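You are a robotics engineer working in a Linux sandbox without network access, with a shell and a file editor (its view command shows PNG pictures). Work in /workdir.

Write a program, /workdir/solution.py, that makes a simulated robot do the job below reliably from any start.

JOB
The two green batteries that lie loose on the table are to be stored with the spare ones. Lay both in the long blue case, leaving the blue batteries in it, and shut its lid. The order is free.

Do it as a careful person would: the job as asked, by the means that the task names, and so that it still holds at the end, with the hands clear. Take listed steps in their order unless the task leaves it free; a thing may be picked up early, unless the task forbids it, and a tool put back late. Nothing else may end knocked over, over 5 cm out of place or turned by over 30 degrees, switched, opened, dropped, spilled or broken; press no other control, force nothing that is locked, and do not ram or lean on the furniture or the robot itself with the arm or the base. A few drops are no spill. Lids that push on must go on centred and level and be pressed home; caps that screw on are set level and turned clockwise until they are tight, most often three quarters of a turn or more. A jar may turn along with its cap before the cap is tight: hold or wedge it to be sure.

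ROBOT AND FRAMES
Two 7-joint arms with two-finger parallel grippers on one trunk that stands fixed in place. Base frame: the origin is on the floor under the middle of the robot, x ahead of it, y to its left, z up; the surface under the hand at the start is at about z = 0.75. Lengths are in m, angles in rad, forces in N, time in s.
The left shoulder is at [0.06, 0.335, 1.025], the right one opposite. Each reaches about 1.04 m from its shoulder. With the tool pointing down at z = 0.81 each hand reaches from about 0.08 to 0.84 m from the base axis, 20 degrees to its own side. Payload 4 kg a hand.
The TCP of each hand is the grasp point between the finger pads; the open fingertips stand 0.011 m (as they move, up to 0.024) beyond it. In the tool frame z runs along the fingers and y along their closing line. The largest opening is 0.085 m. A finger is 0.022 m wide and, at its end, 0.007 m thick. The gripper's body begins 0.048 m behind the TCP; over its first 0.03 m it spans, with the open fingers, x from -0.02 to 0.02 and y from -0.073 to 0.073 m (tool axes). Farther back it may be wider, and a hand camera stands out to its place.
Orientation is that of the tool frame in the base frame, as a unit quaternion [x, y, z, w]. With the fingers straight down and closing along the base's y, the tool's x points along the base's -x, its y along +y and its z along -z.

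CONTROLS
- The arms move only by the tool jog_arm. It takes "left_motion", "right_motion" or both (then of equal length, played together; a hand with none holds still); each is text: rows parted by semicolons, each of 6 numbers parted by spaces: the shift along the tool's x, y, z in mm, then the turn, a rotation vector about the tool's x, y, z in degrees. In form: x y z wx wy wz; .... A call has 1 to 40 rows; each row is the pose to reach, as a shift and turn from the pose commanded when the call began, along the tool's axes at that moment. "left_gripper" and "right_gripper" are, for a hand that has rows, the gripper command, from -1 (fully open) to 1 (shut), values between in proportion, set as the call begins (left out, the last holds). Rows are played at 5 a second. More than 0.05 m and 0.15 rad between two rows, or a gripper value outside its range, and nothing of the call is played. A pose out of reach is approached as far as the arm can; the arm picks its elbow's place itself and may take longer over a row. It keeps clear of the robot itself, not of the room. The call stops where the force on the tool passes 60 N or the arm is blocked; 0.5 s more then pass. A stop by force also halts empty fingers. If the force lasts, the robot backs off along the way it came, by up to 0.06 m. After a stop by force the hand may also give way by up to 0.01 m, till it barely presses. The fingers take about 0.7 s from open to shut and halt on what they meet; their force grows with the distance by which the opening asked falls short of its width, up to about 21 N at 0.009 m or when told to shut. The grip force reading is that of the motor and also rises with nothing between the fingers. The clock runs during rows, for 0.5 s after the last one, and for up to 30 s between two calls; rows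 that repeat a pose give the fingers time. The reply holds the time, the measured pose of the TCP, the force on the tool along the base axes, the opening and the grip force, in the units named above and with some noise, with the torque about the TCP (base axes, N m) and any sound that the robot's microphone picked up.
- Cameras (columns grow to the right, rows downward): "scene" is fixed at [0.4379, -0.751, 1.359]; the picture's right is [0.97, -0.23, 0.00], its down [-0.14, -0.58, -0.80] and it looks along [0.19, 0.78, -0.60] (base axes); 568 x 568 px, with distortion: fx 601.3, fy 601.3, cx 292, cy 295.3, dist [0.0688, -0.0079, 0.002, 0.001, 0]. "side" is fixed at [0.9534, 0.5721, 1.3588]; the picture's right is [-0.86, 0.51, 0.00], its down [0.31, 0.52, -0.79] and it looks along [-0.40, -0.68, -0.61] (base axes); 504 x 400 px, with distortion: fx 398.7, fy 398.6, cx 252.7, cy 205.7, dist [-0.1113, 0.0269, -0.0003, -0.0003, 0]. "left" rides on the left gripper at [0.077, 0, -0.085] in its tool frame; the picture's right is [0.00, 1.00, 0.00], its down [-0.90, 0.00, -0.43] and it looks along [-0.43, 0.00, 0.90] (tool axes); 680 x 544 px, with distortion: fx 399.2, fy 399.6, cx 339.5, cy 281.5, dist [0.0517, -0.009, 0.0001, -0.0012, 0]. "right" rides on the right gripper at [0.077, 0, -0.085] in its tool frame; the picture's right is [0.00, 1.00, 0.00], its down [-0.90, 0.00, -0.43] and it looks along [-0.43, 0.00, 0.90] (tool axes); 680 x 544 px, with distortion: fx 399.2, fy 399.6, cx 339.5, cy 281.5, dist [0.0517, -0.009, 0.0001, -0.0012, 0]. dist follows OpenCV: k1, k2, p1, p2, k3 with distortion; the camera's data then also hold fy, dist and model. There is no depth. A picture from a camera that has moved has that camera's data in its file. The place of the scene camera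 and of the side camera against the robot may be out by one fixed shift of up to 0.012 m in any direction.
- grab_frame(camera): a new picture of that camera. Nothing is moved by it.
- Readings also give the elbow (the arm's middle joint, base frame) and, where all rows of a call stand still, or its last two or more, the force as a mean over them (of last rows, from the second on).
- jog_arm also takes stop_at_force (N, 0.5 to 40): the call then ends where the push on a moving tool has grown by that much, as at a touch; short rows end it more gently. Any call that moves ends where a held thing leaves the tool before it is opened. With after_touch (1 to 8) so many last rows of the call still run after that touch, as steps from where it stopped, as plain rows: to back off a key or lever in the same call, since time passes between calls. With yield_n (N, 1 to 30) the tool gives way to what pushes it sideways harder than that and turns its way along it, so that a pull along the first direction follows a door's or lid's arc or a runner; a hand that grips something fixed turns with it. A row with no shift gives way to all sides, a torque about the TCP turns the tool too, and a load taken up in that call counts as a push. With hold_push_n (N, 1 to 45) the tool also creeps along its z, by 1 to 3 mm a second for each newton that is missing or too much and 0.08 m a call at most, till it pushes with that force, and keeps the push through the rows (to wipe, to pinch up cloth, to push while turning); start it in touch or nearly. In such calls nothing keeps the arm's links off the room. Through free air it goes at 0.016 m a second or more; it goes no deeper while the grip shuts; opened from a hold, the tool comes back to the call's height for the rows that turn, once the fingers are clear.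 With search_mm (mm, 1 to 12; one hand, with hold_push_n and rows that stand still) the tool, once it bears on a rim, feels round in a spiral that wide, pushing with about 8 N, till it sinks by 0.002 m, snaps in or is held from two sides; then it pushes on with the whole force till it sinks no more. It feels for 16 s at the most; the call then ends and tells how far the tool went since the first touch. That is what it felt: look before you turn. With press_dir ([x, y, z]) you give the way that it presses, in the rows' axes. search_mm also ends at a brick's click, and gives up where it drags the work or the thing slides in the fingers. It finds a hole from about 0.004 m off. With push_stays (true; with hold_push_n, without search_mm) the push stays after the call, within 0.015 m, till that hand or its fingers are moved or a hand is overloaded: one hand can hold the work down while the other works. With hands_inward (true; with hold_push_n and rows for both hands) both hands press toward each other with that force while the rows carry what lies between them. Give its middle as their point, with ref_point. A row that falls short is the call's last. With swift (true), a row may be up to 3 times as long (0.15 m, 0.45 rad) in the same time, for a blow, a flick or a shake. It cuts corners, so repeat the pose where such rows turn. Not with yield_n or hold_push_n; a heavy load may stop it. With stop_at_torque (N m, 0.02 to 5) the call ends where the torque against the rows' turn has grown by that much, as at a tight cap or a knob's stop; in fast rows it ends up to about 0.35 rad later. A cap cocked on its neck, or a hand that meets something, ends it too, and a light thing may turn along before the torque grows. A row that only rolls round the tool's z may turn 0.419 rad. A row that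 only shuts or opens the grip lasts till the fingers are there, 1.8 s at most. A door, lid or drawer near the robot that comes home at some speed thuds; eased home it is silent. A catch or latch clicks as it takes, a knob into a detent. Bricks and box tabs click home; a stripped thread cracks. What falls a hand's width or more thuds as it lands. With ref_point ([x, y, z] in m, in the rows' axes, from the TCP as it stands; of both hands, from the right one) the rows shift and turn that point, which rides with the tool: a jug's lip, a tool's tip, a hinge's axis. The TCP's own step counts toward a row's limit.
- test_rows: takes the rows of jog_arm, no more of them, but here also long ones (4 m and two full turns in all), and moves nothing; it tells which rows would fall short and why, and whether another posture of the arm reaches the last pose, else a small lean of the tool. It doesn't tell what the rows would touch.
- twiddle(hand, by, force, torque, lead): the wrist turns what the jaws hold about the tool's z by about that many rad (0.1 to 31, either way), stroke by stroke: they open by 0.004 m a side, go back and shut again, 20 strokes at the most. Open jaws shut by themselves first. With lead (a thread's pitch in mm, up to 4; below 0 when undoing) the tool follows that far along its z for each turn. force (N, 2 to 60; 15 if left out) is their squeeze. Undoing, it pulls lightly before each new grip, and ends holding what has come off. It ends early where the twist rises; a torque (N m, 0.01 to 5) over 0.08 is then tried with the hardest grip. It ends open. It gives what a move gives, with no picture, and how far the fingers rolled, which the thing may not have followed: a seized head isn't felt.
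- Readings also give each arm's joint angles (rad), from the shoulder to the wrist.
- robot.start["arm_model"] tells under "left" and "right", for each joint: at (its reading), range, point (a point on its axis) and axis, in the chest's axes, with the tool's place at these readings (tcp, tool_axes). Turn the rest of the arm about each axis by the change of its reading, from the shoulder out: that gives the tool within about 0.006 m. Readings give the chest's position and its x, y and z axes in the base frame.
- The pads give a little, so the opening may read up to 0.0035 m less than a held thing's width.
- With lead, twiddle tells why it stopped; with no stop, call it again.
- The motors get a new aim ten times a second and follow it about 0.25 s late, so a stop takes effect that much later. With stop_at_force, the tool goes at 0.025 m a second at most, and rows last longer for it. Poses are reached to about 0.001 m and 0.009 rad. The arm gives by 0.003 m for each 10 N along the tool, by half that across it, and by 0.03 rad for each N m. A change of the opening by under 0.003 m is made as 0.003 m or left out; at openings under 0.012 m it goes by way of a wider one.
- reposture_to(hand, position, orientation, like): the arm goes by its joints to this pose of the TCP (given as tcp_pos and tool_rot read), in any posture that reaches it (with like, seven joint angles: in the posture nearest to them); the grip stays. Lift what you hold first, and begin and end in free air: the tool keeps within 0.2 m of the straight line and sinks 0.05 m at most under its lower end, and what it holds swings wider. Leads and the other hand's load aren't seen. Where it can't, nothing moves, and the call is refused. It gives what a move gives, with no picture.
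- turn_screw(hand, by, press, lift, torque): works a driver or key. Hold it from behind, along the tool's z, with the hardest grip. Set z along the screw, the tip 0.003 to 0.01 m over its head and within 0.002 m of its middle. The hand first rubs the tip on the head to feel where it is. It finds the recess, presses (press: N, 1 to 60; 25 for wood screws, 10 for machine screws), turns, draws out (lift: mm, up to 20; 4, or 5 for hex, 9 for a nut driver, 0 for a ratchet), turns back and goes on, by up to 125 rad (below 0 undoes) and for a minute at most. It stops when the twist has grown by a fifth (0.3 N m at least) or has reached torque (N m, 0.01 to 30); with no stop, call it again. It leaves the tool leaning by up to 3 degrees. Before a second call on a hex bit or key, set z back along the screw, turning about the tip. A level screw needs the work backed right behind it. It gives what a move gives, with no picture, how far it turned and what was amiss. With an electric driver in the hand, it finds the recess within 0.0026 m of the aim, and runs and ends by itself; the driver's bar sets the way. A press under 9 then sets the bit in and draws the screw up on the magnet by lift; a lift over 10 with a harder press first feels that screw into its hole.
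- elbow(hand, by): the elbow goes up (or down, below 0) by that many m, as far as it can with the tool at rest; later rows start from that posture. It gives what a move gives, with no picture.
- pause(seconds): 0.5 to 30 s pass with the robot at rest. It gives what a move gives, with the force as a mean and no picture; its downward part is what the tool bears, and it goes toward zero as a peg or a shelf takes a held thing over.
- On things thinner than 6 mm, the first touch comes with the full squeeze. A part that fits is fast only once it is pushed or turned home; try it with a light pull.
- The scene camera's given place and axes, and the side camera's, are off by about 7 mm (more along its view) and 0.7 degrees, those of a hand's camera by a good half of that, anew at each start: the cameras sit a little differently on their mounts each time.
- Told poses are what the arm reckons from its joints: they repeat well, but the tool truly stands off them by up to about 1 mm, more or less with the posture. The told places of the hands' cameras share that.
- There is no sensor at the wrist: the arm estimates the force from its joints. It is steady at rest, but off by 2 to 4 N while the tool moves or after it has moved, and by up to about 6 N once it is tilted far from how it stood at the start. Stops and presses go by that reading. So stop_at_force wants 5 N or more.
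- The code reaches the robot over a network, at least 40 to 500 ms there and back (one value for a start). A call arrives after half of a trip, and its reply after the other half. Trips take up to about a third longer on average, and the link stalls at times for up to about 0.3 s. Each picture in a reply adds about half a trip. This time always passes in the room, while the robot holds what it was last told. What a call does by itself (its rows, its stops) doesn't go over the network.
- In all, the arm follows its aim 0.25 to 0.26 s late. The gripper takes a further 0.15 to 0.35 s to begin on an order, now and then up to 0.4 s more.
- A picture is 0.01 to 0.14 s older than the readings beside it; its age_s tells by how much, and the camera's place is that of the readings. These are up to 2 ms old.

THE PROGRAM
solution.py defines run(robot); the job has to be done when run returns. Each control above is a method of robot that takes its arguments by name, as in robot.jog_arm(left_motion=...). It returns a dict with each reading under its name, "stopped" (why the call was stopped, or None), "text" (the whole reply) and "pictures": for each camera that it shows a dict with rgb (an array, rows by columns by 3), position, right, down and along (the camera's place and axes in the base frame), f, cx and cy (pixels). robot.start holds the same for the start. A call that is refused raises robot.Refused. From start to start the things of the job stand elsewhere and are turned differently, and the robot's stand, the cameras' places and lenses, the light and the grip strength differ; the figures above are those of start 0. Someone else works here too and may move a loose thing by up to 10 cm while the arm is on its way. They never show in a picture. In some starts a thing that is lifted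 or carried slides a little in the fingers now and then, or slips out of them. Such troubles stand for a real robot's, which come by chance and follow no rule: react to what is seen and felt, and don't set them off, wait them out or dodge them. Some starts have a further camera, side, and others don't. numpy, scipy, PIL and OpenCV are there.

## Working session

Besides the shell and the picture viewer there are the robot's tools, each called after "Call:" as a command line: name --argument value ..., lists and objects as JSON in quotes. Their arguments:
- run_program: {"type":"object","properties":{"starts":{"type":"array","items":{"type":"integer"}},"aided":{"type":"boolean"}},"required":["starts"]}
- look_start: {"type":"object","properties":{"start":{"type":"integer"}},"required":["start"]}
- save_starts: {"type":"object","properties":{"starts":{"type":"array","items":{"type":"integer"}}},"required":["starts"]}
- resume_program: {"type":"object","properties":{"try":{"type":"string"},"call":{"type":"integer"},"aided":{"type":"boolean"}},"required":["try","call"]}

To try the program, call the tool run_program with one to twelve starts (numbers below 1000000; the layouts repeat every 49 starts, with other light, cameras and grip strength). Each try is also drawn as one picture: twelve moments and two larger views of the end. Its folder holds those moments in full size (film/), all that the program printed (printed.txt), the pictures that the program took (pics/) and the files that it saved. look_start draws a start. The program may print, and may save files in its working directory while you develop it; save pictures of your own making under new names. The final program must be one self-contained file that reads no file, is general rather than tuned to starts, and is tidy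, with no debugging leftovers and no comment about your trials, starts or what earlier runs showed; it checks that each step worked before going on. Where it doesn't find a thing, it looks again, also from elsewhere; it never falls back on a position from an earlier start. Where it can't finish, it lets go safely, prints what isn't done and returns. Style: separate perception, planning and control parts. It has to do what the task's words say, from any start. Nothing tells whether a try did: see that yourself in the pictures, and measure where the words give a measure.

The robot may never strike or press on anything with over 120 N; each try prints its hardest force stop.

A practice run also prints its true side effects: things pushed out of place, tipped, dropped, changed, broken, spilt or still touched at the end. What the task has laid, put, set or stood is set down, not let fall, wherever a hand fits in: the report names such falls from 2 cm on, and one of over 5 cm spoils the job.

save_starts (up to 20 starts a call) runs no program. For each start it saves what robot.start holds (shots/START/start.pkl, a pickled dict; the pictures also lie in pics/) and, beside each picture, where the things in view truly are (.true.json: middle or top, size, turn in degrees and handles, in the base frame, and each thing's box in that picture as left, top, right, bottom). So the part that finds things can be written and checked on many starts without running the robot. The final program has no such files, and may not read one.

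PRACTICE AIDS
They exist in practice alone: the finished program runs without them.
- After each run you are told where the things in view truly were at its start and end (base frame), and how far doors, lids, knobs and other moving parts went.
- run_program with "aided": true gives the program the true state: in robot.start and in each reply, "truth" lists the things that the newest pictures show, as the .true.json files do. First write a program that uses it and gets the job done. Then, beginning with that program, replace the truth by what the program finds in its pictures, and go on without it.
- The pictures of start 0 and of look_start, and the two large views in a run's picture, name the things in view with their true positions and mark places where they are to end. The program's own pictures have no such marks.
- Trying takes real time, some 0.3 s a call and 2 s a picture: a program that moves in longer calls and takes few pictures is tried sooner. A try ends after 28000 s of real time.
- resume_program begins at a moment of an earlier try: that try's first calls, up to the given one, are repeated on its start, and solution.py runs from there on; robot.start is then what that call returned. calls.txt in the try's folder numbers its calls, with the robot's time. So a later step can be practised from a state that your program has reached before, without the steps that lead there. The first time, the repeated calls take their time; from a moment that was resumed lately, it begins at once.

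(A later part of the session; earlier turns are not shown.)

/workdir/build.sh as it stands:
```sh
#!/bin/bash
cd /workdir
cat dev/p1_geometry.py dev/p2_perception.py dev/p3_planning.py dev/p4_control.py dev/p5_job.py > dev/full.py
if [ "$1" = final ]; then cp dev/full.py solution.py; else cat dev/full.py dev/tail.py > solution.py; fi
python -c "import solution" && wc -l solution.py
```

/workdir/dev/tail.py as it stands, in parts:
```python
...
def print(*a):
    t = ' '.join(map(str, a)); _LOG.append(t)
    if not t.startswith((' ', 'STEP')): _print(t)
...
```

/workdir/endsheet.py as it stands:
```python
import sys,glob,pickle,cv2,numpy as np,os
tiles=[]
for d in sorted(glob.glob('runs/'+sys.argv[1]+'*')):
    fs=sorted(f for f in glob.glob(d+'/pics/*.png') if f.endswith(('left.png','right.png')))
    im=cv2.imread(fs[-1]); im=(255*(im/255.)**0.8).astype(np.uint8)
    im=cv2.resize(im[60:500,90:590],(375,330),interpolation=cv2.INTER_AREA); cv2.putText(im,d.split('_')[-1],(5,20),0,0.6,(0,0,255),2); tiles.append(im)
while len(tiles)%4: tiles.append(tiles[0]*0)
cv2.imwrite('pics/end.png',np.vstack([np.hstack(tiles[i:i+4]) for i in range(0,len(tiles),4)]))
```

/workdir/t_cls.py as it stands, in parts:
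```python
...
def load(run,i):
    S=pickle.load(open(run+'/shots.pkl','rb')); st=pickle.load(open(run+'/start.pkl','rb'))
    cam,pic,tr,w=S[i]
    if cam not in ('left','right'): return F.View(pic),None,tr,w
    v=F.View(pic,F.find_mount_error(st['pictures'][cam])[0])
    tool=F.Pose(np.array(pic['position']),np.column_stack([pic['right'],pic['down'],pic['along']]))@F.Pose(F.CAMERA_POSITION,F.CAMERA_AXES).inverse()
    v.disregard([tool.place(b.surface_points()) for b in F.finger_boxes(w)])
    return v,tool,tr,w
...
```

Call:
resume_program --try "026_start199607" --call 49

```text
start 199607: the program ran to its end; ended at 87 s after 2 calls; force stops 0; side effects: remote cell is still touched; picture: runs/031_start199607/film.png
truly, at the start (base frame, m): remote battery middle [0.641, -0.186, 0.757], turned 6.0 degrees; blue case top [0.732, 0.083, 0.754], turned -81.0 degrees; remote battery middle [0.717, 0.233, 0.757], turned -109.0 degrees; blue case lid middle [0.768, 0.089, 0.809], turned to 79.9 degrees (shut 0.0, open 95.0); new battery middle [0.701, 0.145, 0.761], turned -79.0 degrees; new battery middle [0.718, 0.145, 0.761], turned -82.0 degrees; blue case middle [0.732, 0.083, 0.76], turned -81.0 degrees
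truly, at the end (base frame, m): remote battery middle [0.72, 0.056, 0.761], turned 99.0 degrees; blue case top [0.732, 0.083, 0.754], turned -81.0 degrees; remote battery middle [0.747, 0.055, 0.79], turned -81.0 degrees; blue case lid middle [0.768, 0.089, 0.809], turned to 79.9 degrees (shut 0.0, open 95.0); blue case middle [0.732, 0.083, 0.76], turned -81.0 degrees; new battery middle [0.735, 0.142, 0.761], turned 103.0 degrees; new battery middle [0.718, 0.145, 0.761], turned -82.0 degrees; new battery middle [0.701, 0.145, 0.761], turned -79.0 degrees; pink case lid middle [1.051, -0.041, 0.777], turned to -0.0 degrees (shut 0.0, open 95.0); pink case middle [1.052, -0.041, 0.761], turned -94.0 degrees; plush bee middle [0.917, 0.417, 0.778]
truly, parts that move: blue case lid turns from 0 (shut) to 95 (open) degrees: 79.9 at the start, 79.9 to 79.9 on the way, 79.9 at the end; pink case lid turns from 0 (shut) to 95 (open) degrees: -0 at the start, -0 to -0 on the way, -0 at the end
BEFORE t: 84.5
left_tcp_pos: [0.6794, 0.1995, 0.8062]
left_tool_rot: [0.997, 0.081, 0.001, -0.001]
left_force: [-0.2, 0.3, -0.2]
left_torque: [0.18, 0.19, -0.12]
left_grip_width: 0.0503
left_grasp_force: 40.1
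left_joint angles: [-0.051, 1.082, -0.651, 1.028, 0.613, 1.201, -0.702]
left_elbow: [0.4292, 0.355, 1.225]
right_tcp_pos: [0.32, -0.4601, 1.0547]
right_tool_rot: [1.0, -0.001, 0.0, 0.0]
right_force: [0.9, -0.1, 0.2]
right_torque: [0.04, 0.1, -0.01]
right_grip_width: 0.0851
right_grasp_force: 0.0
right_joint angles: [-0.305, -0.035, 0.157, 1.866, 0.005, 1.311, 0.459]
right_elbow: [0.0451, -0.331, 1.4449]
left joints allow a turn about the tool's z of: [4.014, -2.967]
chest position: [0.0, -0.0002, 1.0247]
chest axes: [[1.0, 0.0, 0.0], [0.0, 1.0, 0.0], [0.0, 0.0, 1.0]]
TEST every row is in reach
AFTER None t: 86.8
left_tcp_pos: [0.7447, 0.0546, 0.8083]
left_tool_rot: [0.963, 0.079, 0.257, -0.02]
left_force: [-0.4, -1.1, 0.1]
left_torque: [-0.08, 0.18, -0.04]
left_grip_width: 0.0503
left_grasp_force: 40.0
left_joint angles: [0.353, 1.026, -0.346, 1.171, 0.955, 0.75, -1.292]
left_elbow: [0.3989, 0.2119, 1.245]
right_tcp_pos: [0.32, -0.4601, 1.0548]
right_tool_rot: [1.0, -0.001, 0.0, 0.0]
right_force: [0.5, -0.3, 0.4]
right_torque: [0.0, 0.04, 0.01]
right_grip_width: 0.0851
right_grasp_force: 0.0
right_joint angles: [-0.305, -0.035, 0.157, 1.866, 0.007, 1.311, 0.459]
right_elbow: [0.0451, -0.331, 1.4449]
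left joints allow a turn about the tool's z of: [4.363, -2.967]
chest position: [0.0, -0.0002, 1.0247]
chest axes: [[1.0, 0.0, 0.0], [0.0, 1.0, 0.0], [0.0, 0.0, 1.0]]
```

```bash
cd /workdir && sed -n 1206,1300p dev/full.py && grep -n "def run" -A48 dev/full.py | head -110 && grep -n "def plan_low_ways" -A45 dev/full.py && cat > solution.py <<'EOF'
def run(robot):
    print({k: v for k, v in robot.start.items() if k not in ("pictures", "text", "arm_model") and not k.startswith(("right", "chest"))})
EOF
```

```text
    def thread(self, path):
        """Play a low path between things, and keep each leg of it as a part of the way back."""
        for pose in path:
            self.way_back.insert(0, self.commanded)
            self.follow([pose], step=0.02)

    def touch_down(self, move):
        """Go slowly from just above a move's goal to the goal, or to a touch; how far short the hand stays."""
        self.way_back = move.path[1::-1]
        self.jog(move.path[1:], step=0.003, stop_at_force=8)
        return self.pose.gap(move.path[-1])[0]

    def back_out(self, keep=0):
        """Go along the way back, short of so many of its last poses."""
        while len(self.way_back) > keep:
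            self.follow(self.way_back[:1], step=0.015)
            del self.way_back[0]

    def grip(self, opening):
        self.jog([self.commanded], opening)

    def release(self, opening):
        self.load = None
        self.grip(opening)

    def holds(self, grip):
        return grip.width - 0.005 < self.width < grip.width + 0.008

    def swing(self, pose, posture):
        """Go by the joints into a posture near the given one; if the robot refuses, lead the tool along that way."""
        try:
            reply = self.robot.reposture_to(hand=self.name, position=pose.position.tolist(), like=posture.tolist(),
                                            orientation=Rotation.from_matrix(pose.axes).as_quat().tolist())
        except self.robot.Refused:
            way = [self.arm.forward(joints)[0] for joints in np.linspace(self.joints, posture, 12)[1:-1]]
            self.follow([self.arm.raised(station, TRANSIT_Z) for station in way] + [pose])
        else:
            if not self._settle(reply, pose):
                raise Fault(f"the {self.name} hand was stopped in its swing")

    def rise(self, z):
        """Go up to this height, or as near to it as the joints allow."""
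        self.back_out()
        if self.commanded.position[2] < z - 0.002:
            if not self.jog([self.arm.raised(self.commanded, z)]) and self.stopped:
                raise Fault(f"the {self.name} hand was stopped on its way up")

    def travel(self, move, opening=None):
        """Go over everything on the table to the start of a move."""
        start = move.path[0]
        self.rise(HOVER_Z)
        if np.abs(move.posture - self.joints).max() > 0.5:
            self.rise(TRANSIT_Z)
            self.swing(self.arm.raised(start, TRANSIT_Z), move.posture)
        self.follow([start], opening)

    def park(self):
        """Wait beside the trunk with open fingers, out of the way of the other arm and the cameras."""
        if not self.parked and self.load is None:
            self.travel(plan_parking(self.arm), FULL_OPENING)
            self.parked = True

    def view(self, picture):
        view = View(picture, self.mount_error)
        view.disregard([self.pose.place(box.surface_points()) for box in finger_boxes(self.width)])
        return view

    def look(self):
        picture = self.robot.grab_frame(camera=self.name)["pictures"][self.name]
        if self.width > FULL_OPENING - 0.001 and self.mount_quality < 0.8:
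            error, quality = find_mount_error(picture)
            if quality > self.mount_quality:
                self.mount_error, self.mount_quality = error, quality
        return self.view(picture)


# ======================================================================================
# The job
# ======================================================================================

BATTERIES = 2
MOST_STEPS, MOST_SEARCHES, MOST_WIDENINGS, MOST_PRESSES = 60, 2, 2, 3
MOST_LOW_CARRIES, MOST_LAYINGS = 2, 4
SEARCH_SPOTS = [(0.72, -0.2), (0.72, 0.2), (0.9, 0.0), (0.5, 0.0),
                (0.88, -0.35), (0.88, 0.35), (0.55, -0.4), (0.55, 0.4)]


class Job:
    def __init__(self, robot):
        self.robot = robot
        self.hands = {name: Hand(robot, name) for name in ("left", "right")}
        self.world = World(TableMap())
        self.watch = None
        self.located = self.inspected = self.latched = self.finished = False
        self.vain_searches = self.widenings = self.presses = self.new_plans = 0
1036:def runs_free(arm, poses, points, boxes):
1037-    """Whether the points keep clear of the boxes and the table, all the more the farther from the way's ends."""
1038-    if any(arm.reach(pose.axes, pose.position) > FULL_REACH + 0.003 for pose in poses):
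1039-        return False
1040-    cloud = np.array([pose.place(points) for pose in poses])
1041-    cloud = cloud[:, cloud[..., 2].min(axis=0) < TABLE_Z + CASE_HEIGHT + LID_WIDTH + 2 * AMPLE_GAP]
1042-    gaps = np.min([cloud[..., 2] - TABLE_Z] + [box.distance(cloud) for box in boxes], axis=(0, 2))
1043-    travel = np.linalg.norm(cloud - cloud[[0, -1], None], axis=-1).mean(axis=-1)
1044-    return np.all(gaps > np.minimum((0.8 * gaps[[0, -1], None] + 0.1 * travel).min(axis=0), CARRY_GAP))
1045-
1046-
1047-def detours(spots, start, end, world):
1048-    """Index pairs of spots whose line passes the lid; those of short, roomy ways from start to end come first."""
1049-    def price(firsts, lasts):
1050-        return np.linalg.norm(lasts - firsts, axis=-1) + 0.3 * world.clutter(np.linspace(firsts, lasts, 12))
1051-
1052-    gaps = world.case.lid_boxes()[0].distance(np.linspace(spots[:, None], spots, 16)).min(axis=0)
1053-    costs = (price(start, spots)[:, None] + 0.9 * price(spots[:, None], spots) + price(spots, end)
1054-             + 0.5 * ramp(gaps, 0.07, 0.03))
1055-    return np.argwhere(gaps > 0.03)[np.argsort(costs[gaps > 0.03])].tolist()
1056-
1057-
1058-def plan_low_ways(move, start, load, world):
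1059-    """Ways to just above the goal of a move that keep the load so low that it can't fall far, the best first.
1060-
1061-    Each leads by two bare spots, between which the tool stands up and turns either way round."""
1062-    arm, end, boxes = move.arm, move.path[1], world.obstacles()
1063-    points = np.vstack([gripper_points(move.opening), load])
1064-    spots = np.array(list(product(np.arange(0.36, 0.97, 0.04), np.arange(-0.48, 0.49, 0.04),
1065-                                  [TABLE_Z + CARRY_LIFT + points[:, 2].max()])))
1066-    spots = np.array([spot for spot in spots[world.table.room(spots) > 0.03] if arm.standing(spot, 0.0)])
1067-    pairs = detours(spots.reshape(-1, 3), start.position, end.position, world)
1068-
1069-    def roughly_free(way):
1070-        return runs_free(arm, subdivide(way, 0.03, 0.3), points[::6], boxes)
1071-
1072-    def first_way(yaws):
1073-        leaves = cache(lambda index: roughly_free([start, arm.standing(spots[index], yaws[0])]))
1074-        arrives = cache(lambda index: roughly_free([arm.standing(spots[index], yaws[-1]), end]))
1075-        ways = ([start, *map(arm.standing, np.linspace(spots[a], spots[b], 3), yaws), end]
1076-                for a, b in pairs if leaves(a) and arrives(b))
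1077-        return next((way[1:] for way in islice(ways, 100)
1078-                     if roughly_free(way) and runs_free(arm, subdivide(way, 0.008), points, boxes)), None)
1079-
1080-    first = yaw_of(start.axes)
1081-    short = (yaw_of(end.axes) - first + np.pi) % (2 * np.pi) - np.pi
1082-    swings = (short, short - np.copysign(2 * np.pi, short))
1083-    return filter(None, (first_way(first + swing * np.array(shares))
1084-                         for shares in ((0, 0.5, 1), (0.25, 0.5, 0.75)) for swing in swings))
--
1302:    def run(self):
1303-        try:
1304-            views = {name: self.hands[name].view(picture) if name in self.hands else View(picture)
1305-                     for name, picture in self.robot.start["pictures"].items()}
1306-            self.spot_case(views)
1307-            self.spot_batteries(views)
1308-            for _ in range(MOST_STEPS):
1309-                try:
1310-                    self.step()
1311-                except (Fault, self.robot.Refused) as fault:
1312-                    print(f"Looking again, as {fault}.")
1313-                    self.inspected = False
1314-                    if self.carrier:
1315-                        self.carrier.load.setbacks += 1
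1316-                if self.finished or self.vain_searches > MOST_SEARCHES:
1317-                    break
1318-        finally:
1319-            self.withdraw()
1320-            self.report()
1321-
1322-    def step(self):
1323-        """Take the next step that the state of things calls for."""
1324-        world = self.world
1325-        if world.case is None:
1326-            self.search(self.spot_case)
1327-        elif self.carrier:
1328-            self.lay_down(self.carrier)
1329-        elif not self.inspected:
1330-            self.inspect_case()
1331-        elif len(world.stored) < BATTERIES and world.loose:
1332-            self.fetch(world.loose[0])
1333-        elif len(world.stored) < BATTERIES and self.vain_searches < MOST_SEARCHES:
1334-            self.search(self.spot_batteries)
1335-        elif not self.shut and self.presses < MOST_PRESSES:
1336-            self.shut_lid()
1337-        else:
1338-            self.finished = True
1339-
1340-    @property
1341-    def shut(self):
1342-        """Whether the catch was heard to take and the lid is seen to be down."""
1343-        return self.latched and self.world.case is not None and self.world.case.lid < 15 * DEG
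1344-
1345-    @property
1346-    def carrier(self):
1347-        return next((hand for hand in self.hands.values() if hand.load), None)
1348-
1349-    @property
1350-    def arms(self):
--
1639:def run(robot):
1640-    Job(robot).run()
1058:def plan_low_ways(move, start, load, world):
1059-    """Ways to just above the goal of a move that keep the load so low that it can't fall far, the best first.
1060-
1061-    Each leads by two bare spots, between which the tool stands up and turns either way round."""
1062-    arm, end, boxes = move.arm, move.path[1], world.obstacles()
1063-    points = np.vstack([gripper_points(move.opening), load])
1064-    spots = np.array(list(product(np.arange(0.36, 0.97, 0.04), np.arange(-0.48, 0.49, 0.04),
1065-                                  [TABLE_Z + CARRY_LIFT + points[:, 2].max()])))
1066-    spots = np.array([spot for spot in spots[world.table.room(spots) > 0.03] if arm.standing(spot, 0.0)])
1067-    pairs = detours(spots.reshape(-1, 3), start.position, end.position, world)
1068-
1069-    def roughly_free(way):
1070-        return runs_free(arm, subdivide(way, 0.03, 0.3), points[::6], boxes)
1071-
1072-    def first_way(yaws):
1073-        leaves = cache(lambda index: roughly_free([start, arm.standing(spots[index], yaws[0])]))
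1074-        arrives = cache(lambda index: roughly_free([arm.standing(spots[index], yaws[-1]), end]))
1075-        ways = ([start, *map(arm.standing, np.linspace(spots[a], spots[b], 3), yaws), end]
1076-                for a, b in pairs if leaves(a) and arrives(b))
1077-        return next((way[1:] for way in islice(ways, 100)
1078-                     if roughly_free(way) and runs_free(arm, subdivide(way, 0.008), points, boxes)), None)
1079-
1080-    first = yaw_of(start.axes)
1081-    short = (yaw_of(end.axes) - first + np.pi) % (2 * np.pi) - np.pi
1082-    swings = (short, short - np.copysign(2 * np.pi, short))
1083-    return filter(None, (first_way(first + swing * np.array(shares))
1084-                         for shares in ((0, 0.5, 1), (0.25, 0.5, 0.75)) for swing in swings))
1085-
1086-
1087-def side_to_push(angle):
1088-    return 1 if angle < LID_UPRIGHT else -1
1089-
1090-
1091-def touching_lid(case, angle, side, axes, station):
1092-    """Where shut fingers touch the lid at this angle, on its outside (1) or inside (-1), this far along it."""
1093-    lid = replace(case, lid=angle).lid_frame
1094-    lowest = fingertip(0) * Z - FINGER_HALF_WIDTH * np.sign(axes[2, 0].round(3)) * X
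1095-    position = lid.place((station, -PUSH_RADIUS, 0)) - axes @ lowest
1096-    points, depths = lid.local(gripper_points(0) @ axes.T + position), []
1097-    for box in (LID_PLATE, LID_TAB):
1098-        offsets = box.pose.local(points)
1099-        over = np.all(np.abs(offsets[:, :2]) < box.half[:2] + 0.002, axis=1)
1100-        depths += list(box.half[2] - side * offsets[over, 2])
1101-    return Pose(position + side * max(depths) * lid.axes[:, 2], axes)
1102-
1103-
```

Call:
resume_program --try "026_start199607" --call 52

```text
start 199607: the program ran to its end; ended at 90 s after 0 calls; force stops 0; side effects: remote cell is still touched; picture: runs/032_start199607/film.png
truly, at the start (base frame, m): remote battery middle [0.641, -0.186, 0.757], turned 6.0 degrees; blue case top [0.732, 0.083, 0.754], turned -81.0 degrees; remote battery middle [0.717, 0.233, 0.757], turned -109.0 degrees; blue case lid middle [0.768, 0.089, 0.809], turned to 79.9 degrees (shut 0.0, open 95.0); new battery middle [0.701, 0.145, 0.761], turned -79.0 degrees; new battery middle [0.718, 0.145, 0.761], turned -82.0 degrees; blue case middle [0.732, 0.083, 0.76], turned -81.0 degrees
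truly, at the end (base frame, m): remote battery middle [0.72, 0.056, 0.761], turned 99.0 degrees; blue case top [0.732, 0.083, 0.754], turned -81.0 degrees; remote battery middle [0.687, 0.176, 0.787], turned -94.0 degrees; blue case lid middle [0.768, 0.089, 0.809], turned to 79.9 degrees (shut 0.0, open 95.0); new battery middle [0.701, 0.145, 0.761], turned -79.0 degrees; new battery middle [0.718, 0.145, 0.761], turned -82.0 degrees; new battery middle [0.735, 0.142, 0.761], turned 103.0 degrees; blue case middle [0.732, 0.083, 0.76], turned -81.0 degrees; pink case lid middle [1.051, -0.041, 0.777], turned to -0.0 degrees (shut 0.0, open 95.0); pink case middle [1.052, -0.041, 0.761], turned -94.0 degrees
truly, parts that move: blue case lid turns from 0 (shut) to 95 (open) degrees: 79.9 at the start, 79.9 to 79.9 on the way, 79.9 at the end; pink case lid turns from 0 (shut) to 95 (open) degrees: -0 at the start, -0 to -0 on the way, -0 at the end
{'stopped': None, 't': 90.3, 'left_tcp_pos': [0.6918, 0.1744, 0.8045], 'left_tool_rot': [0.998, -0.036, 0.048, -0.012], 'left_force': [0.1, 1.1, 0.2], 'left_torque': [0.07, 0.0, -0.08], 'left_grip_width': 0.0503, 'left_grasp_force': 40.1, 'left_joint angles': [-0.009, 1.07, -0.654, 1.079, 0.698, 1.11, -0.572], 'left_elbow': [0.4272, 0.34, 1.23], "left joints allow a turn about the tool's z of": [3.84, -3.316]}
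```

```bash
cd /workdir && ./build.sh final && cmp solution.py dev/final_tested.py && echo restored && python - <<'EOF'
import json,glob,numpy as np
for f in sorted(glob.glob('runs/026_start199607/pics/*_left.json')):
    d=json.load(open(f)); print(f[-13:], np.round(d['position'],4), np.round(d['along'],3), d.get('age_s'))
EOF
python - <<'EOF'
from PIL import Image
import os
os.chdir('/workdir')
ims=[Image.open(f'runs/026_start199607/pics/{n}_left.png').convert('RGB') for n in ('054','067','080','091')]
w,h=ims[0].size
s=Image.new('RGB',(2*w,2*h))
for i,im in enumerate(ims): s.paste(im,((i%2)*w,(i//2)*h))
s.save('pics/stop199607.png')
EOF
```

```text
1640 solution.py
restored
000_left.json [0.3374 0.1985 1.158 ] [ 0.43  -0.001 -0.903] 0.02
007_left.json [0.6699 0.1158 1.015 ] [ 0.218 -0.126 -0.968] 0.046
013_left.json [ 0.6354 -0.165   1.0109] [ 0.006 -0.046 -0.999] 0.024
016_left.json [ 0.6441 -0.2123  0.9141] [ 0.006 -0.045 -0.999] 0.032
021_left.json [ 0.6433 -0.2119  0.914 ] [ 0.006 -0.045 -0.999] 0.046
029_left.json [0.7839 0.0648 0.9051] [-0.262 -0.044 -0.964] 0.048
039_left.json [0.6735 0.117  1.0147] [ 0.216 -0.126 -0.968] 0.029
045_left.json [0.6559 0.2467 1.0146] [ 0.222 -0.069 -0.973] 0.023
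049_left.json [0.7187 0.2303 0.9174] [ 0.224 -0.069 -0.972] 0.044
054_left.json [0.7177 0.2297 0.9173] [ 0.221 -0.075 -0.972] 0.021
067_left.json [0.7172 0.23   0.917 ] [ 0.223 -0.072 -0.972] 0.021
080_left.json [0.7171 0.2301 0.9168] [ 0.224 -0.077 -0.972] 0.044
088_left.json [0.7213 0.0501 1.0115] [ 0.078  0.014 -0.997] 0.042
091_left.json [0.7665 0.059  0.9194] [ 0.078  0.014 -0.997] 0.031
101_left.json [0.673  0.1178 1.0144] [ 0.218 -0.123 -0.968] 0.039
106_left.json [0.8177 0.0794 1.0091] [-0.022  0.007 -1.   ] 0.031
109_left.json [0.8204 0.0795 0.9995] [-0.022  0.006 -1.   ] 0.038
119_left.json [0.6734 0.1164 1.0142] [ 0.222 -0.123 -0.967] 0.041
```

View /workdir/pics/stop199607.png

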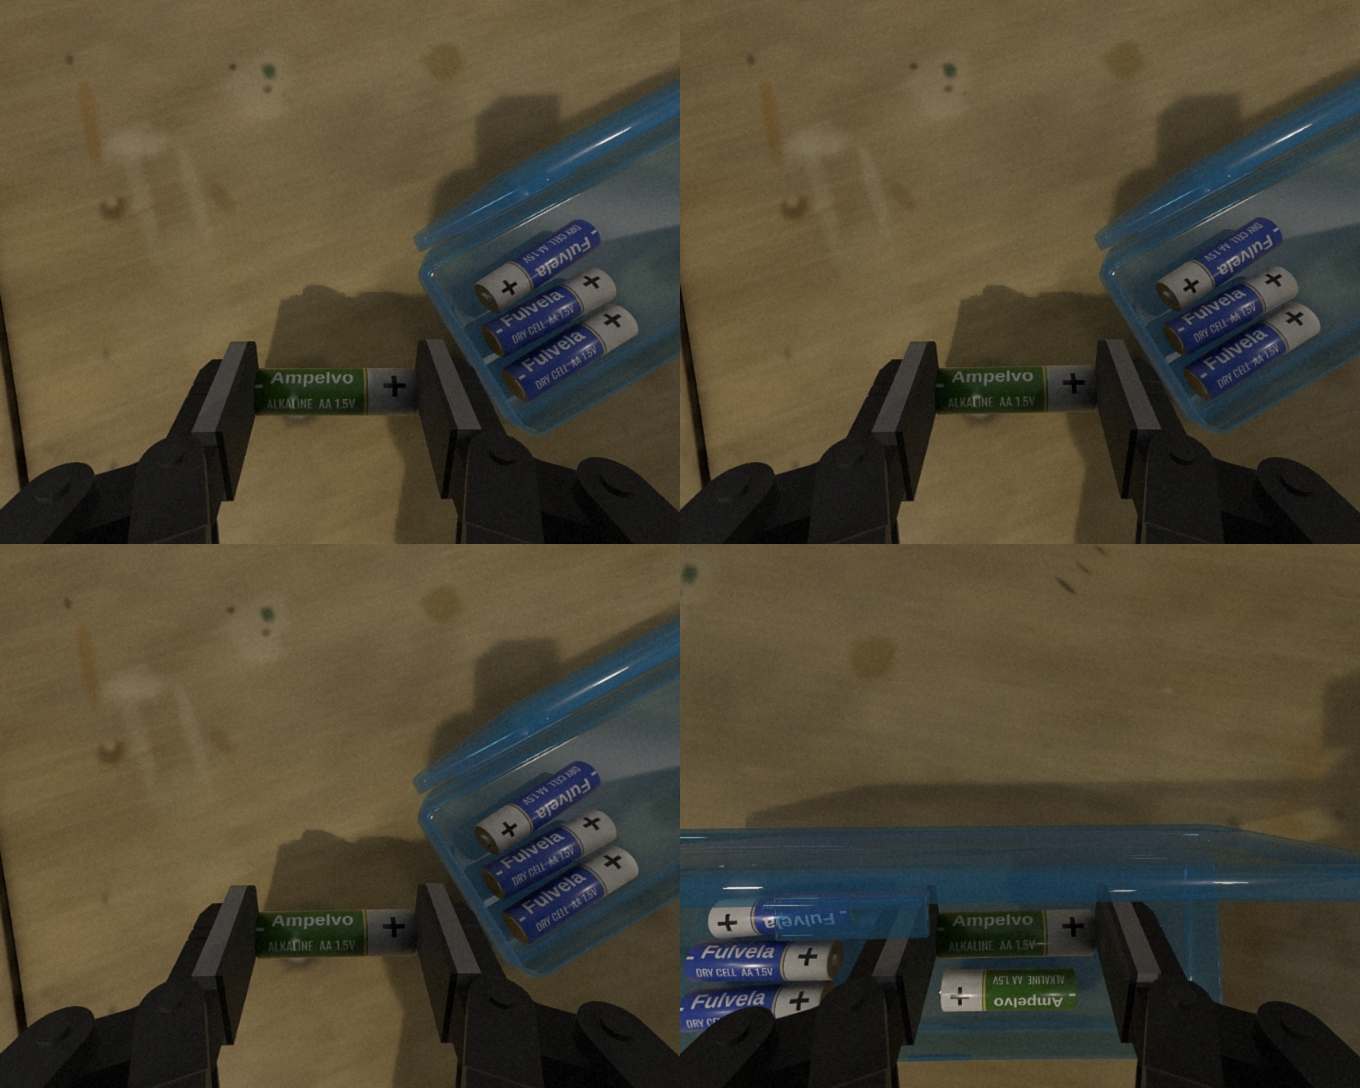

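Call:
run_program --starts '[118035,815885,407593,922847,146579,876233,444084,501908,640644,376876,401849,318904]'

```text
start 118035: the program ran to its end; ended at 173 s after 80 calls; force stops 0; side effects: none; picture: runs/033_start118035/film.png
truly, at the start (base frame, m): remote battery middle [0.913, 0.009, 0.757], turned -129.0 degrees; blue case top [0.652, 0.253, 0.754], turned 174.0 degrees; remote battery middle [0.683, 0.139, 0.757], turned -55.0 degrees; blue case lid middle [0.648, 0.217, 0.809], turned to 79.9 degrees (shut 0.0, open 95.0); blue case middle [0.652, 0.253, 0.76], turned 174.0 degrees; new battery middle [0.72, 0.266, 0.761], turned 176.0 degrees; new battery middle [0.716, 0.25, 0.761], turned 173.0 degrees; new battery middle [0.708, 0.234, 0.761], turned -2.0 degrees; remote control middle [0.862, 0.54, 0.763], turned -86.0 degrees; plastic pot plant middle [0.864, 0.634, 0.823], turned -90.0 degrees; reverse button middle [0.896, 0.534, 0.777], slid to -0.0 (shut 0.0, open 0.002); forward button middle [0.895, 0.551, 0.777], slid to -0.0 (shut 0.0, open 0.002)
truly, at the end (base frame, m): remote battery middle [0.627, 0.247, 0.761], turned 174.0 degrees; blue case top [0.652, 0.253, 0.754], turned 174.0 degrees; remote battery middle [0.626, 0.273, 0.761], turned 175.0 degrees; blue case lid middle [0.652, 0.254, 0.775], turned to -0.0 degrees (shut 0.0, open 95.0)
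truly, parts that move: blue case lid turns from 0 (shut) to 95 (open) degrees: 79.9 at the start, -0 to 79.9 on the way, -0 at the end; reverse button slides from 0 (shut) to 2 (open) mm: -0 at the start, -0 to -0 on the way, -0 at the end; forward button slides from 0 (shut) to 2 (open) mm: -0 at the start, -0 to -0 on the way, -0 at the end; clear case lid turns from 0 (shut) to 95 (open) degrees: -0 at the start, -0 to -0 on the way, -0 at the end; pink case lid turns from 0 (shut) to 95 (open) degrees: -0 at the start, -0 to -0 on the way, -0 at the end
Done: both green batteries lie in the case and its lid is shut.

start 815885: the program ran to its end; ended at 146 s after 81 calls; force stops 0; side effects: none; picture: runs/033_start815885/film.png
truly, at the start (base frame, m): remote battery middle [0.711, -0.196, 0.757], turned 92.0 degrees; blue case top [0.784, -0.062, 0.754], turned -149.0 degrees; remote battery middle [0.672, 0.247, 0.757], turned -113.0 degrees; blue case lid middle [0.802, -0.093, 0.809], turned to 79.9 degrees (shut 0.0, open 95.0); blue case middle [0.784, -0.062, 0.76], turned -149.0 degrees; new battery middle [0.83, -0.011, 0.761], turned -147.0 degrees; new battery middle [0.837, -0.026, 0.761], turned -150.0 degrees; new battery middle [0.84, -0.043, 0.761], turned 35.0 degrees
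truly, at the end (base frame, m): remote battery middle [0.737, -0.092, 0.761], turned -59.0 degrees; blue case top [0.784, -0.062, 0.754], turned -149.0 degrees; remote battery middle [0.776, -0.067, 0.761], turned 136.0 degrees; blue case lid middle [0.784, -0.061, 0.775], turned to -0.0 degrees (shut 0.0, open 95.0)
truly, parts that move: blue case lid turns from 0 (shut) to 95 (open) degrees: 79.9 at the start, -0 to 79.9 on the way, -0 at the end; tester cradle spring slides from 0 (shut) to 6 (open) mm: -0 at the start, -0 to -0 on the way, -0 at the end; test button slides from 0 (shut) to 3 (open) mm: -0 at the start, -0 to -0 on the way, -0 at the end; pink case lid turns from 0 (shut) to 95 (open) degrees: -0 at the start, -0 to -0 on the way, -0 at the end
Done: both green batteries lie in the case and its lid is shut.

start 407593: the program ran to its end; ended at 187 s after 98 calls; force stops 0; side effects: none; picture: runs/033_start407593/film.png
truly, at the start (base frame, m): remote battery middle [0.635, -0.331, 0.757], turned -73.0 degrees; blue case top [0.761, -0.162, 0.754], turned 130.0 degrees; remote battery middle [0.786, 0.214, 0.757], turned -128.0 degrees; blue case lid middle [0.733, -0.185, 0.809], turned to 79.9 degrees (shut 0.0, open 95.0); blue case middle [0.761, -0.162, 0.76], turned 130.0 degrees; new battery middle [0.788, -0.215, 0.761], turned -46.0 degrees; new battery middle [0.805, -0.209, 0.761], turned 129.0 degrees; new battery middle [0.819, -0.2, 0.761], turned 132.0 degrees
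truly, at the end (base frame, m): remote battery middle [0.745, -0.119, 0.761], turned -50.0 degrees; blue case top [0.761, -0.162, 0.754], turned 130.0 degrees; remote battery middle [0.721, -0.136, 0.761], turned -50.0 degrees; blue case lid middle [0.762, -0.162, 0.775], turned to -0.0 degrees (shut 0.0, open 95.0)
truly, parts that move: blue case lid turns from 0 (shut) to 95 (open) degrees: 79.9 at the start, -0 to 89 on the way, -0 at the end; pink case lid turns from 0 (shut) to 95 (open) degrees: -0 at the start, -0 to -0 on the way, -0 at the end
Done: both green batteries lie in the case and its lid is shut.

start 922847: the program ran to its end; ended at 137 s after 80 calls; force stops 0; side effects: none; picture: runs/033_start922847/film.png
truly, at the start (base frame, m): remote battery middle [0.641, -0.186, 0.757], turned 6.0 degrees; blue case top [0.732, 0.083, 0.754], turned -81.0 degrees; remote battery middle [0.717, 0.233, 0.757], turned -109.0 degrees; blue case lid middle [0.768, 0.089, 0.809], turned to 79.9 degrees (shut 0.0, open 95.0); new battery middle [0.701, 0.145, 0.761], turned -79.0 degrees; new battery middle [0.718, 0.145, 0.761], turned -82.0 degrees; new battery middle [0.735, 0.142, 0.761], turned 103.0 degrees; blue case middle [0.732, 0.083, 0.76], turned -81.0 degrees
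truly, at the end (base frame, m): remote battery middle [0.719, 0.057, 0.761], turned 99.0 degrees; blue case top [0.732, 0.083, 0.754], turned -81.0 degrees; remote battery middle [0.747, 0.061, 0.761], turned -80.0 degrees; blue case lid middle [0.731, 0.083, 0.775], turned to -0.0 degrees (shut 0.0, open 95.0)
truly, parts that move: blue case lid turns from 0 (shut) to 95 (open) degrees: 79.9 at the start, -0 to 79.9 on the way, -0 at the end; pink case lid turns from 0 (shut) to 95 (open) degrees: -0 at the start, -0 to -0 on the way, -0 at the end
Done: both green batteries lie in the case and its lid is shut.

start 146579: the program ran to its end; ended at 175 s after 85 calls; force stops 0; side effects: none; picture: runs/033_start146579/film.png
truly, at the start (base frame, m): remote battery middle [0.738, -0.37, 0.757], turned 84.0 degrees; blue case top [0.823, 0.013, 0.754], turned -27.0 degrees; remote battery middle [0.874, 0.129, 0.757], turned -179.0 degrees; blue case lid middle [0.839, 0.045, 0.809], turned to 79.9 degrees (shut 0.0, open 95.0)
truly, at the end (base frame, m): remote battery middle [0.883, -0.019, 0.761], turned 49.0 degrees; blue case top [0.823, 0.013, 0.754], turned -27.0 degrees; remote battery middle [0.83, 0.008, 0.761], turned -162.0 degrees; blue case lid middle [0.823, 0.012, 0.775], turned to -0.0 degrees (shut 0.0, open 95.0)
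truly, parts that move: blue case lid turns from 0 (shut) to 95 (open) degrees: 79.9 at the start, -0 to 79.9 on the way, -0 at the end; pink case lid turns from 0 (shut) to 95 (open) degrees: -0 at the start, -0 to -0 on the way, -0 at the end
Done: both green batteries lie in the case and its lid is shut.

start 876233: the program ran to its end; ended at 184 s after 93 calls; force stops 0; side effects: none; picture: runs/033_start876233/film.png
truly, at the start (base frame, m): remote battery middle [0.711, -0.051, 0.757], turned 165.0 degrees; blue case top [0.879, 0.226, 0.754], turned 30.0 degrees; remote battery middle [0.55, 0.33, 0.757], turned 52.0 degrees; blue case lid middle [0.861, 0.257, 0.809], turned to 79.9 degrees (shut 0.0, open 95.0); yellow duster middle [0.673, -0.692, 0.751], its own corners [[0.563, -0.599, 0.751], [0.578, -0.796, 0.752], [0.776, -0.782, 0.752], [0.761, -0.585, 0.752]], 100% lying open; new battery middle [0.822, 0.208, 0.761], turned -146.0 degrees; new battery middle [0.826, 0.19, 0.761], turned 29.0 degrees; new battery middle [0.832, 0.175, 0.761], turned 32.0 degrees; plush bee middle [0.867, 0.517, 0.778]; remote control middle [0.762, 0.64, 0.763], turned -86.0 degrees; reverse button middle [0.797, 0.633, 0.777], slid to -0.0 (shut 0.0, open 0.002); notebook middle [0.78, -0.43, 0.756], turned -6.0 degrees; blue case middle [0.879, 0.226, 0.76], turned 30.0 degrees; forward button middle [0.796, 0.65, 0.777], slid to -0.0 (shut 0.0, open 0.002)
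truly, at the end (base frame, m): remote battery middle [0.891, 0.233, 0.761], turned 118.0 degrees; blue case top [0.879, 0.226, 0.754], turned 30.0 degrees; remote battery middle [0.906, 0.242, 0.761], turned 119.0 degrees; blue case lid middle [0.88, 0.225, 0.775], turned to -0.0 degrees (shut 0.0, open 95.0)
truly, parts that move: blue case lid turns from 0 (shut) to 95 (open) degrees: 79.9 at the start, -0 to 89.7 on the way, -0 at the end; reverse button slides from 0 (shut) to 2 (open) mm: -0 at the start, -0 to -0 on the way, -0 at the end; forward button slides from 0 (shut) to 2 (open) mm: -0 at the start, -0 to -0 on the way, -0 at the end; pink case lid turns from 0 (shut) to 95 (open) degrees: -0 at the start, -0 to -0 on the way, -0 at the end; clear case lid turns from 0 (shut) to 95 (open) degrees: -0 at the start, -0 to -0 on the way, -0 at the end; tester cradle spring slides from 0 (shut) to 6 (open) mm: -0 at the start, -0 to -0 on the way, -0 at the end; test button slides from 0 (shut) to 3 (open) mm: -0 at the start, -0 to -0 on the way, -0 at the end
Done: both green batteries lie in the case and its lid is shut.

start 444084: the program ran to its end; ended at 191 s after 108 calls; force stops 0; side effects: none; picture: runs/033_start444084/film.png
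truly, at the start (base frame, m): remote battery middle [0.716, -0.232, 0.757], turned -45.0 degrees; blue case top [0.85, -0.03, 0.754], turned -18.0 degrees; remote battery middle [0.826, 0.201, 0.757], turned -88.0 degrees; blue case lid middle [0.861, 0.004, 0.809], turned to 79.9 degrees (shut 0.0, open 95.0); new battery middle [0.788, -0.015, 0.761], turned -19.0 degrees; new battery middle [0.799, 0.0, 0.761], turned 166.0 degrees; new battery middle [0.781, -0.029, 0.761], turned -16.0 degrees
truly, at the end (base frame, m): remote battery middle [0.898, -0.044, 0.761], turned 43.0 degrees; blue case top [0.85, -0.03, 0.754], turned -18.0 degrees; remote battery middle [0.854, -0.03, 0.761], turned -138.0 degrees; blue case lid middle [0.85, -0.031, 0.775], turned to -0.0 degrees (shut 0.0, open 95.0)
truly, parts that move: blue case lid turns from 0 (shut) to 95 (open) degrees: 79.9 at the start, -0 to 79.9 on the way, -0 at the end; pink case lid turns from 0 (shut) to 95 (open) degrees: -0 at the start, -0 to -0 on the way, -0 at the end; reverse button slides from 0 (shut) to 2 (open) mm: -0 at the start, -0 to -0 on the way, -0 at the end
Done: both green batteries lie in the case and its lid is shut.

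start 501908: the program ran to its end; ended at 253 s after 108 calls; force stops 0; side effects: none; picture: runs/033_start501908/film.png
truly, at the start (base frame, m): remote battery middle [0.667, -0.171, 0.757], turned -49.0 degrees; blue case top [0.54, -0.051, 0.754], turned 5.0 degrees; remote battery middle [0.798, 0.251, 0.757], turned 179.0 degrees; blue case lid middle [0.537, -0.015, 0.809], turned to 79.9 degrees (shut 0.0, open 95.0); new battery middle [0.476, -0.077, 0.761], turned 7.0 degrees; new battery middle [0.481, -0.043, 0.761], turned -171.0 degrees; new battery middle [0.477, -0.061, 0.761], turned 4.0 degrees; blue case middle [0.54, -0.051, 0.76], turned 5.0 degrees; notebook middle [0.78, -0.43, 0.756], turned -6.0 degrees
truly, at the end (base frame, m): remote battery middle [0.565, -0.064, 0.761], turned -175.0 degrees; blue case top [0.54, -0.051, 0.754], turned 5.0 degrees; remote battery middle [0.57, -0.031, 0.761], turned -175.0 degrees; blue case lid middle [0.54, -0.052, 0.775], turned to -0.0 degrees (shut 0.0, open 95.0)
truly, parts that move: blue case lid turns from 0 (shut) to 95 (open) degrees: 79.9 at the start, -0 to 79.9 on the way, -0 at the end; test button slides from 0 (shut) to 3 (open) mm: -0 at the start, -0 to -0 on the way, -0 at the end; pink case lid turns from 0 (shut) to 95 (open) degrees: -0 at the start, -0 to -0 on the way, -0 at the end; reverse button slides from 0 (shut) to 2 (open) mm: -0 at the start, -0 to -0 on the way, -0 at the end; forward button slides from 0 (shut) to 2 (open) mm: -0 at the start, -0 to -0 on the way, -0 at the end
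Done: both green batteries lie in the case and its lid is shut.

start 640644: the program ran to its end; ended at 147 s after 81 calls; force stops 0; side effects: none; picture: runs/033_start640644/film.png
truly, at the start (base frame, m): remote battery middle [0.668, -0.276, 0.757], turned -177.0 degrees; blue case top [0.722, 0.072, 0.754], turned -159.0 degrees; remote battery middle [0.748, 0.189, 0.757], turned -59.0 degrees; blue case lid middle [0.735, 0.038, 0.809], turned to 79.9 degrees (shut 0.0, open 95.0); blue case middle [0.722, 0.072, 0.76], turned -159.0 degrees; new battery middle [0.781, 0.081, 0.761], turned 25.0 degrees; new battery middle [0.78, 0.099, 0.761], turned -160.0 degrees; new battery middle [0.776, 0.115, 0.761], turned -157.0 degrees
truly, at the end (base frame, m): remote battery middle [0.705, 0.053, 0.761], turned -158.0 degrees; blue case top [0.723, 0.072, 0.754], turned -159.0 degrees; remote battery middle [0.675, 0.071, 0.761], turned -158.0 degrees; blue case lid middle [0.722, 0.073, 0.775], turned to -0.0 degrees (shut 0.0, open 95.0)
truly, parts that move: blue case lid turns from 0 (shut) to 95 (open) degrees: 79.9 at the start, -0 to 79.9 on the way, -0 at the end; pink case lid turns from 0 (shut) to 95 (open) degrees: -0 at the start, -0 to -0 on the way, -0 at the end
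Done: both green batteries lie in the case and its lid is shut.

start 376876: the program ran to its end; ended at 163 s after 77 calls; force stops 0; side effects: none; picture: runs/033_start376876/film.png
truly, at the start (base frame, m): remote battery middle [0.868, -0.178, 0.757], turned 56.0 degrees; blue case top [0.67, -0.171, 0.754], turned -97.0 degrees; remote battery middle [0.787, -0.005, 0.757], turned -91.0 degrees; blue case lid middle [0.706, -0.175, 0.809], turned to 79.9 degrees (shut 0.0, open 95.0); blue case middle [0.67, -0.171, 0.76], turned -97.0 degrees; new battery middle [0.658, -0.103, 0.761], turned -95.0 degrees; new battery middle [0.673, -0.107, 0.761], turned -98.0 degrees; new battery middle [0.69, -0.115, 0.761], turned 87.0 degrees
truly, at the end (base frame, m): remote battery middle [0.652, -0.2, 0.761], turned 84.0 degrees; blue case top [0.67, -0.171, 0.754], turned -97.0 degrees; remote battery middle [0.677, -0.216, 0.761], turned -96.0 degrees; blue case lid middle [0.669, -0.171, 0.775], turned to -0.0 degrees (shut 0.0, open 95.0)
truly, parts that move: blue case lid turns from 0 (shut) to 95 (open) degrees: 79.9 at the start, -0 to 79.9 on the way, -0 at the end; pink case lid turns from 0 (shut) to 95 (open) degrees: -0 at the start, -0 to -0 on the way, -0 at the end; test button slides from 0 (shut) to 3 (open) mm: -0 at the start, -0 to -0 on the way, -0 at the end; tester cradle spring slides from 0 (shut) to 6 (open) mm: -0 at the start, -0 to -0 on the way, -0 at the end
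Done: both green batteries lie in the case and its lid is shut.

start 401849: the program ran to its end; ended at 156 s after 84 calls; force stops 0; side effects: none; picture: runs/033_start401849/film.png
truly, at the start (base frame, m): remote battery middle [0.774, -0.313, 0.757], turned 136.0 degrees; blue case top [0.58, -0.136, 0.754], turned 173.0 degrees; remote battery middle [0.765, 0.234, 0.757], turned 109.0 degrees; blue case lid middle [0.575, -0.172, 0.809], turned to 79.9 degrees (shut 0.0, open 95.0); blue case middle [0.58, -0.136, 0.76], turned 173.0 degrees; new battery middle [0.636, -0.156, 0.761], turned -3.0 degrees; new battery middle [0.644, -0.14, 0.761], turned 172.0 degrees; new battery middle [0.648, -0.124, 0.761], turned 175.0 degrees
truly, at the end (base frame, m): remote battery middle [0.555, -0.119, 0.761], turned -7.0 degrees; blue case top [0.58, -0.136, 0.754], turned 173.0 degrees; remote battery middle [0.558, -0.149, 0.761], turned -8.0 degrees; blue case lid middle [0.581, -0.135, 0.775], turned to -0.0 degrees (shut 0.0, open 95.0)
truly, parts that move: blue case lid turns from 0 (shut) to 95 (open) degrees: 79.9 at the start, -0 to 79.9 on the way, -0 at the end; pink case lid turns from 0 (shut) to 95 (open) degrees: -0 at the start, -0 to -0 on the way, -0 at the end; reverse button slides from 0 (shut) to 2 (open) mm: -0 at the start, -0 to -0 on the way, -0 at the end; forward button slides from 0 (shut) to 2 (open) mm: -0 at the start, -0 to -0 on the way, -0 at the end
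Done: both green batteries lie in the case and its lid is shut.

start 318904: the program ran to its end; ended at 215 s after 87 calls; force stops 0; side effects: none; picture: runs/033_start318904/film.png
truly, at the start (base frame, m): remote battery middle [0.744, -0.197, 0.757], turned -39.0 degrees; blue case top [0.588, 0.099, 0.754], turned -106.0 degrees; remote battery middle [0.747, 0.183, 0.757], turned 41.0 degrees; blue case lid middle [0.623, 0.089, 0.809], turned to 79.9 degrees (shut 0.0, open 95.0); new battery middle [0.587, 0.168, 0.761], turned -104.0 degrees; new battery middle [0.601, 0.162, 0.761], turned -107.0 degrees; new battery middle [0.616, 0.151, 0.761], turned 78.0 degrees; blue case middle [0.588, 0.099, 0.76], turned -106.0 degrees
truly, at the end (base frame, m): remote battery middle [0.586, 0.054, 0.761], turned -105.0 degrees; blue case top [0.588, 0.099, 0.754], turned -106.0 degrees; remote battery middle [0.561, 0.061, 0.761], turned 75.0 degrees; blue case lid middle [0.587, 0.099, 0.775], turned to -0.0 degrees (shut 0.0, open 95.0)
truly, parts that move: blue case lid turns from 0 (shut) to 95 (open) degrees: 79.9 at the start, -0 to 79.9 on the way, -0 at the end; pink case lid turns from 0 (shut) to 95 (open) degrees: -0 at the start, -0 to -0 on the way, -0 at the end; test button slides from 0 (shut) to 3 (open) mm: -0 at the start, -0 to -0 on the way, -0 at the end
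Done: both green batteries lie in the case and its lid is shut.
```

```bash
cd /workdir && python endsheet.py 033 && cp pics/end.png pics/end033.png && cmp solution.py runs/033_start318904/solution.py && cmp solution.py runs/025_start999866/solution.py && echo "final == tested" && cat runs/02[567]_*/printed.txt runs/033_*/printed.txt | sort | uniq -c && grep -nE "open\(|pickle|truth|import " solution.py
```

```text
final == tested
     48 Done: both green batteries lie in the case and its lid is shut.
      2 Looking again, as the left hand was stopped on its way.
12:from contextlib import suppress
13:from dataclasses import dataclass, field, replace
14:from functools import cache, partial
15:from itertools import islice, product
17:import cv2
18:import numpy as np
19:from scipy.ndimage import map_coordinates
20:from scipy.spatial.transform import Rotation
599:def lies_in_the_open(view, battery):
1385:                     if lies_in_the_open(view, battery)
```

View /workdir/pics/end033.png

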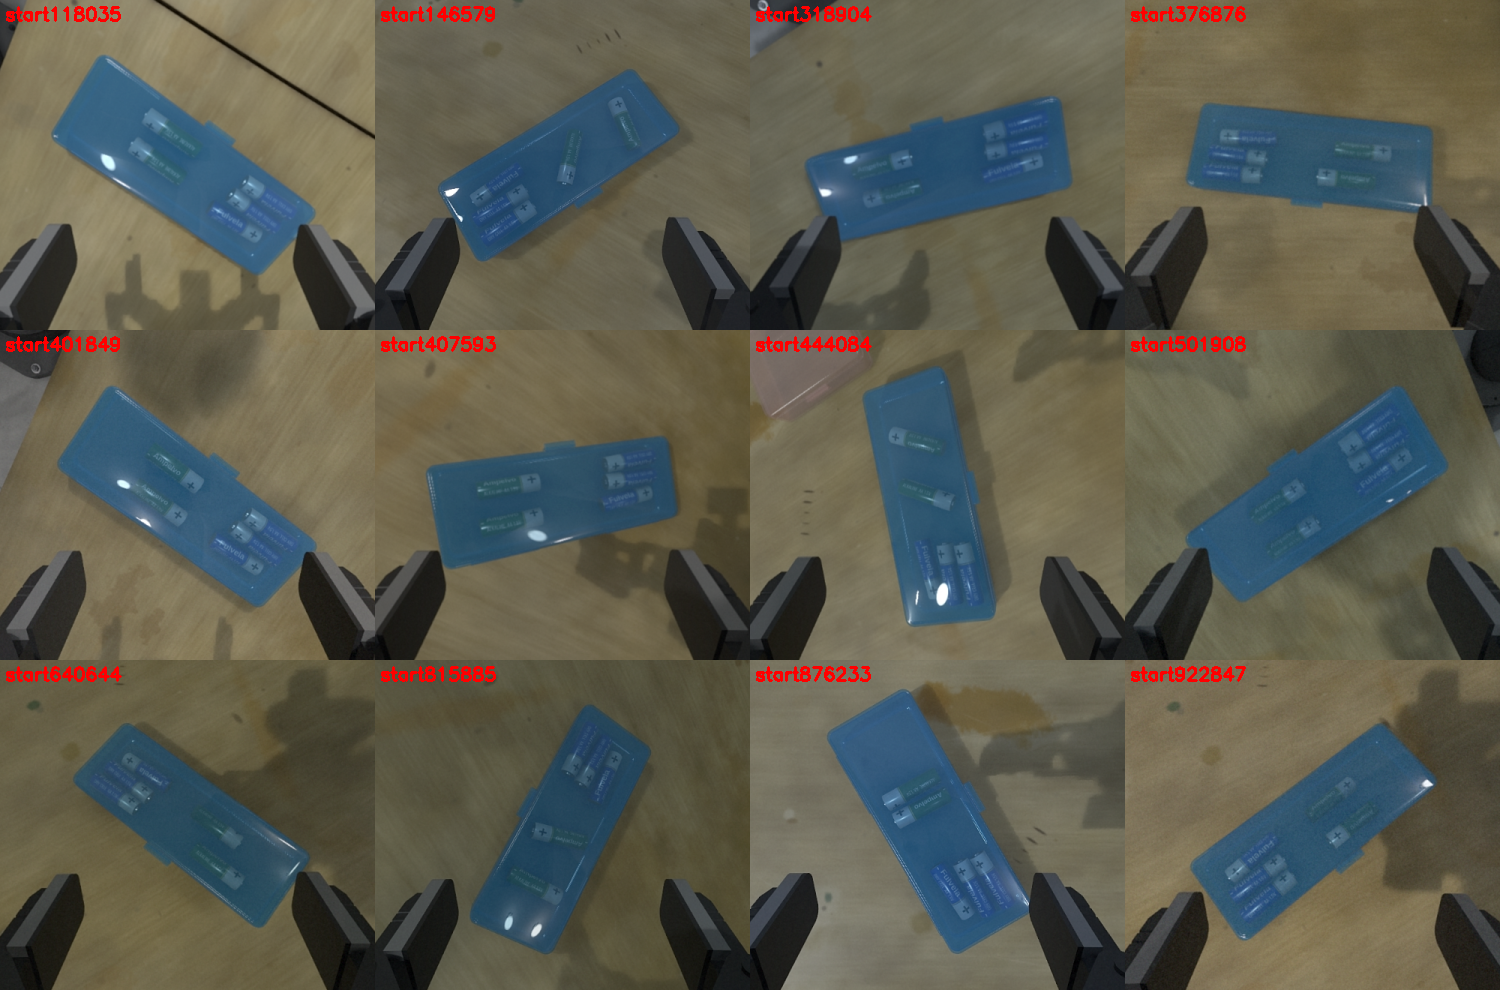

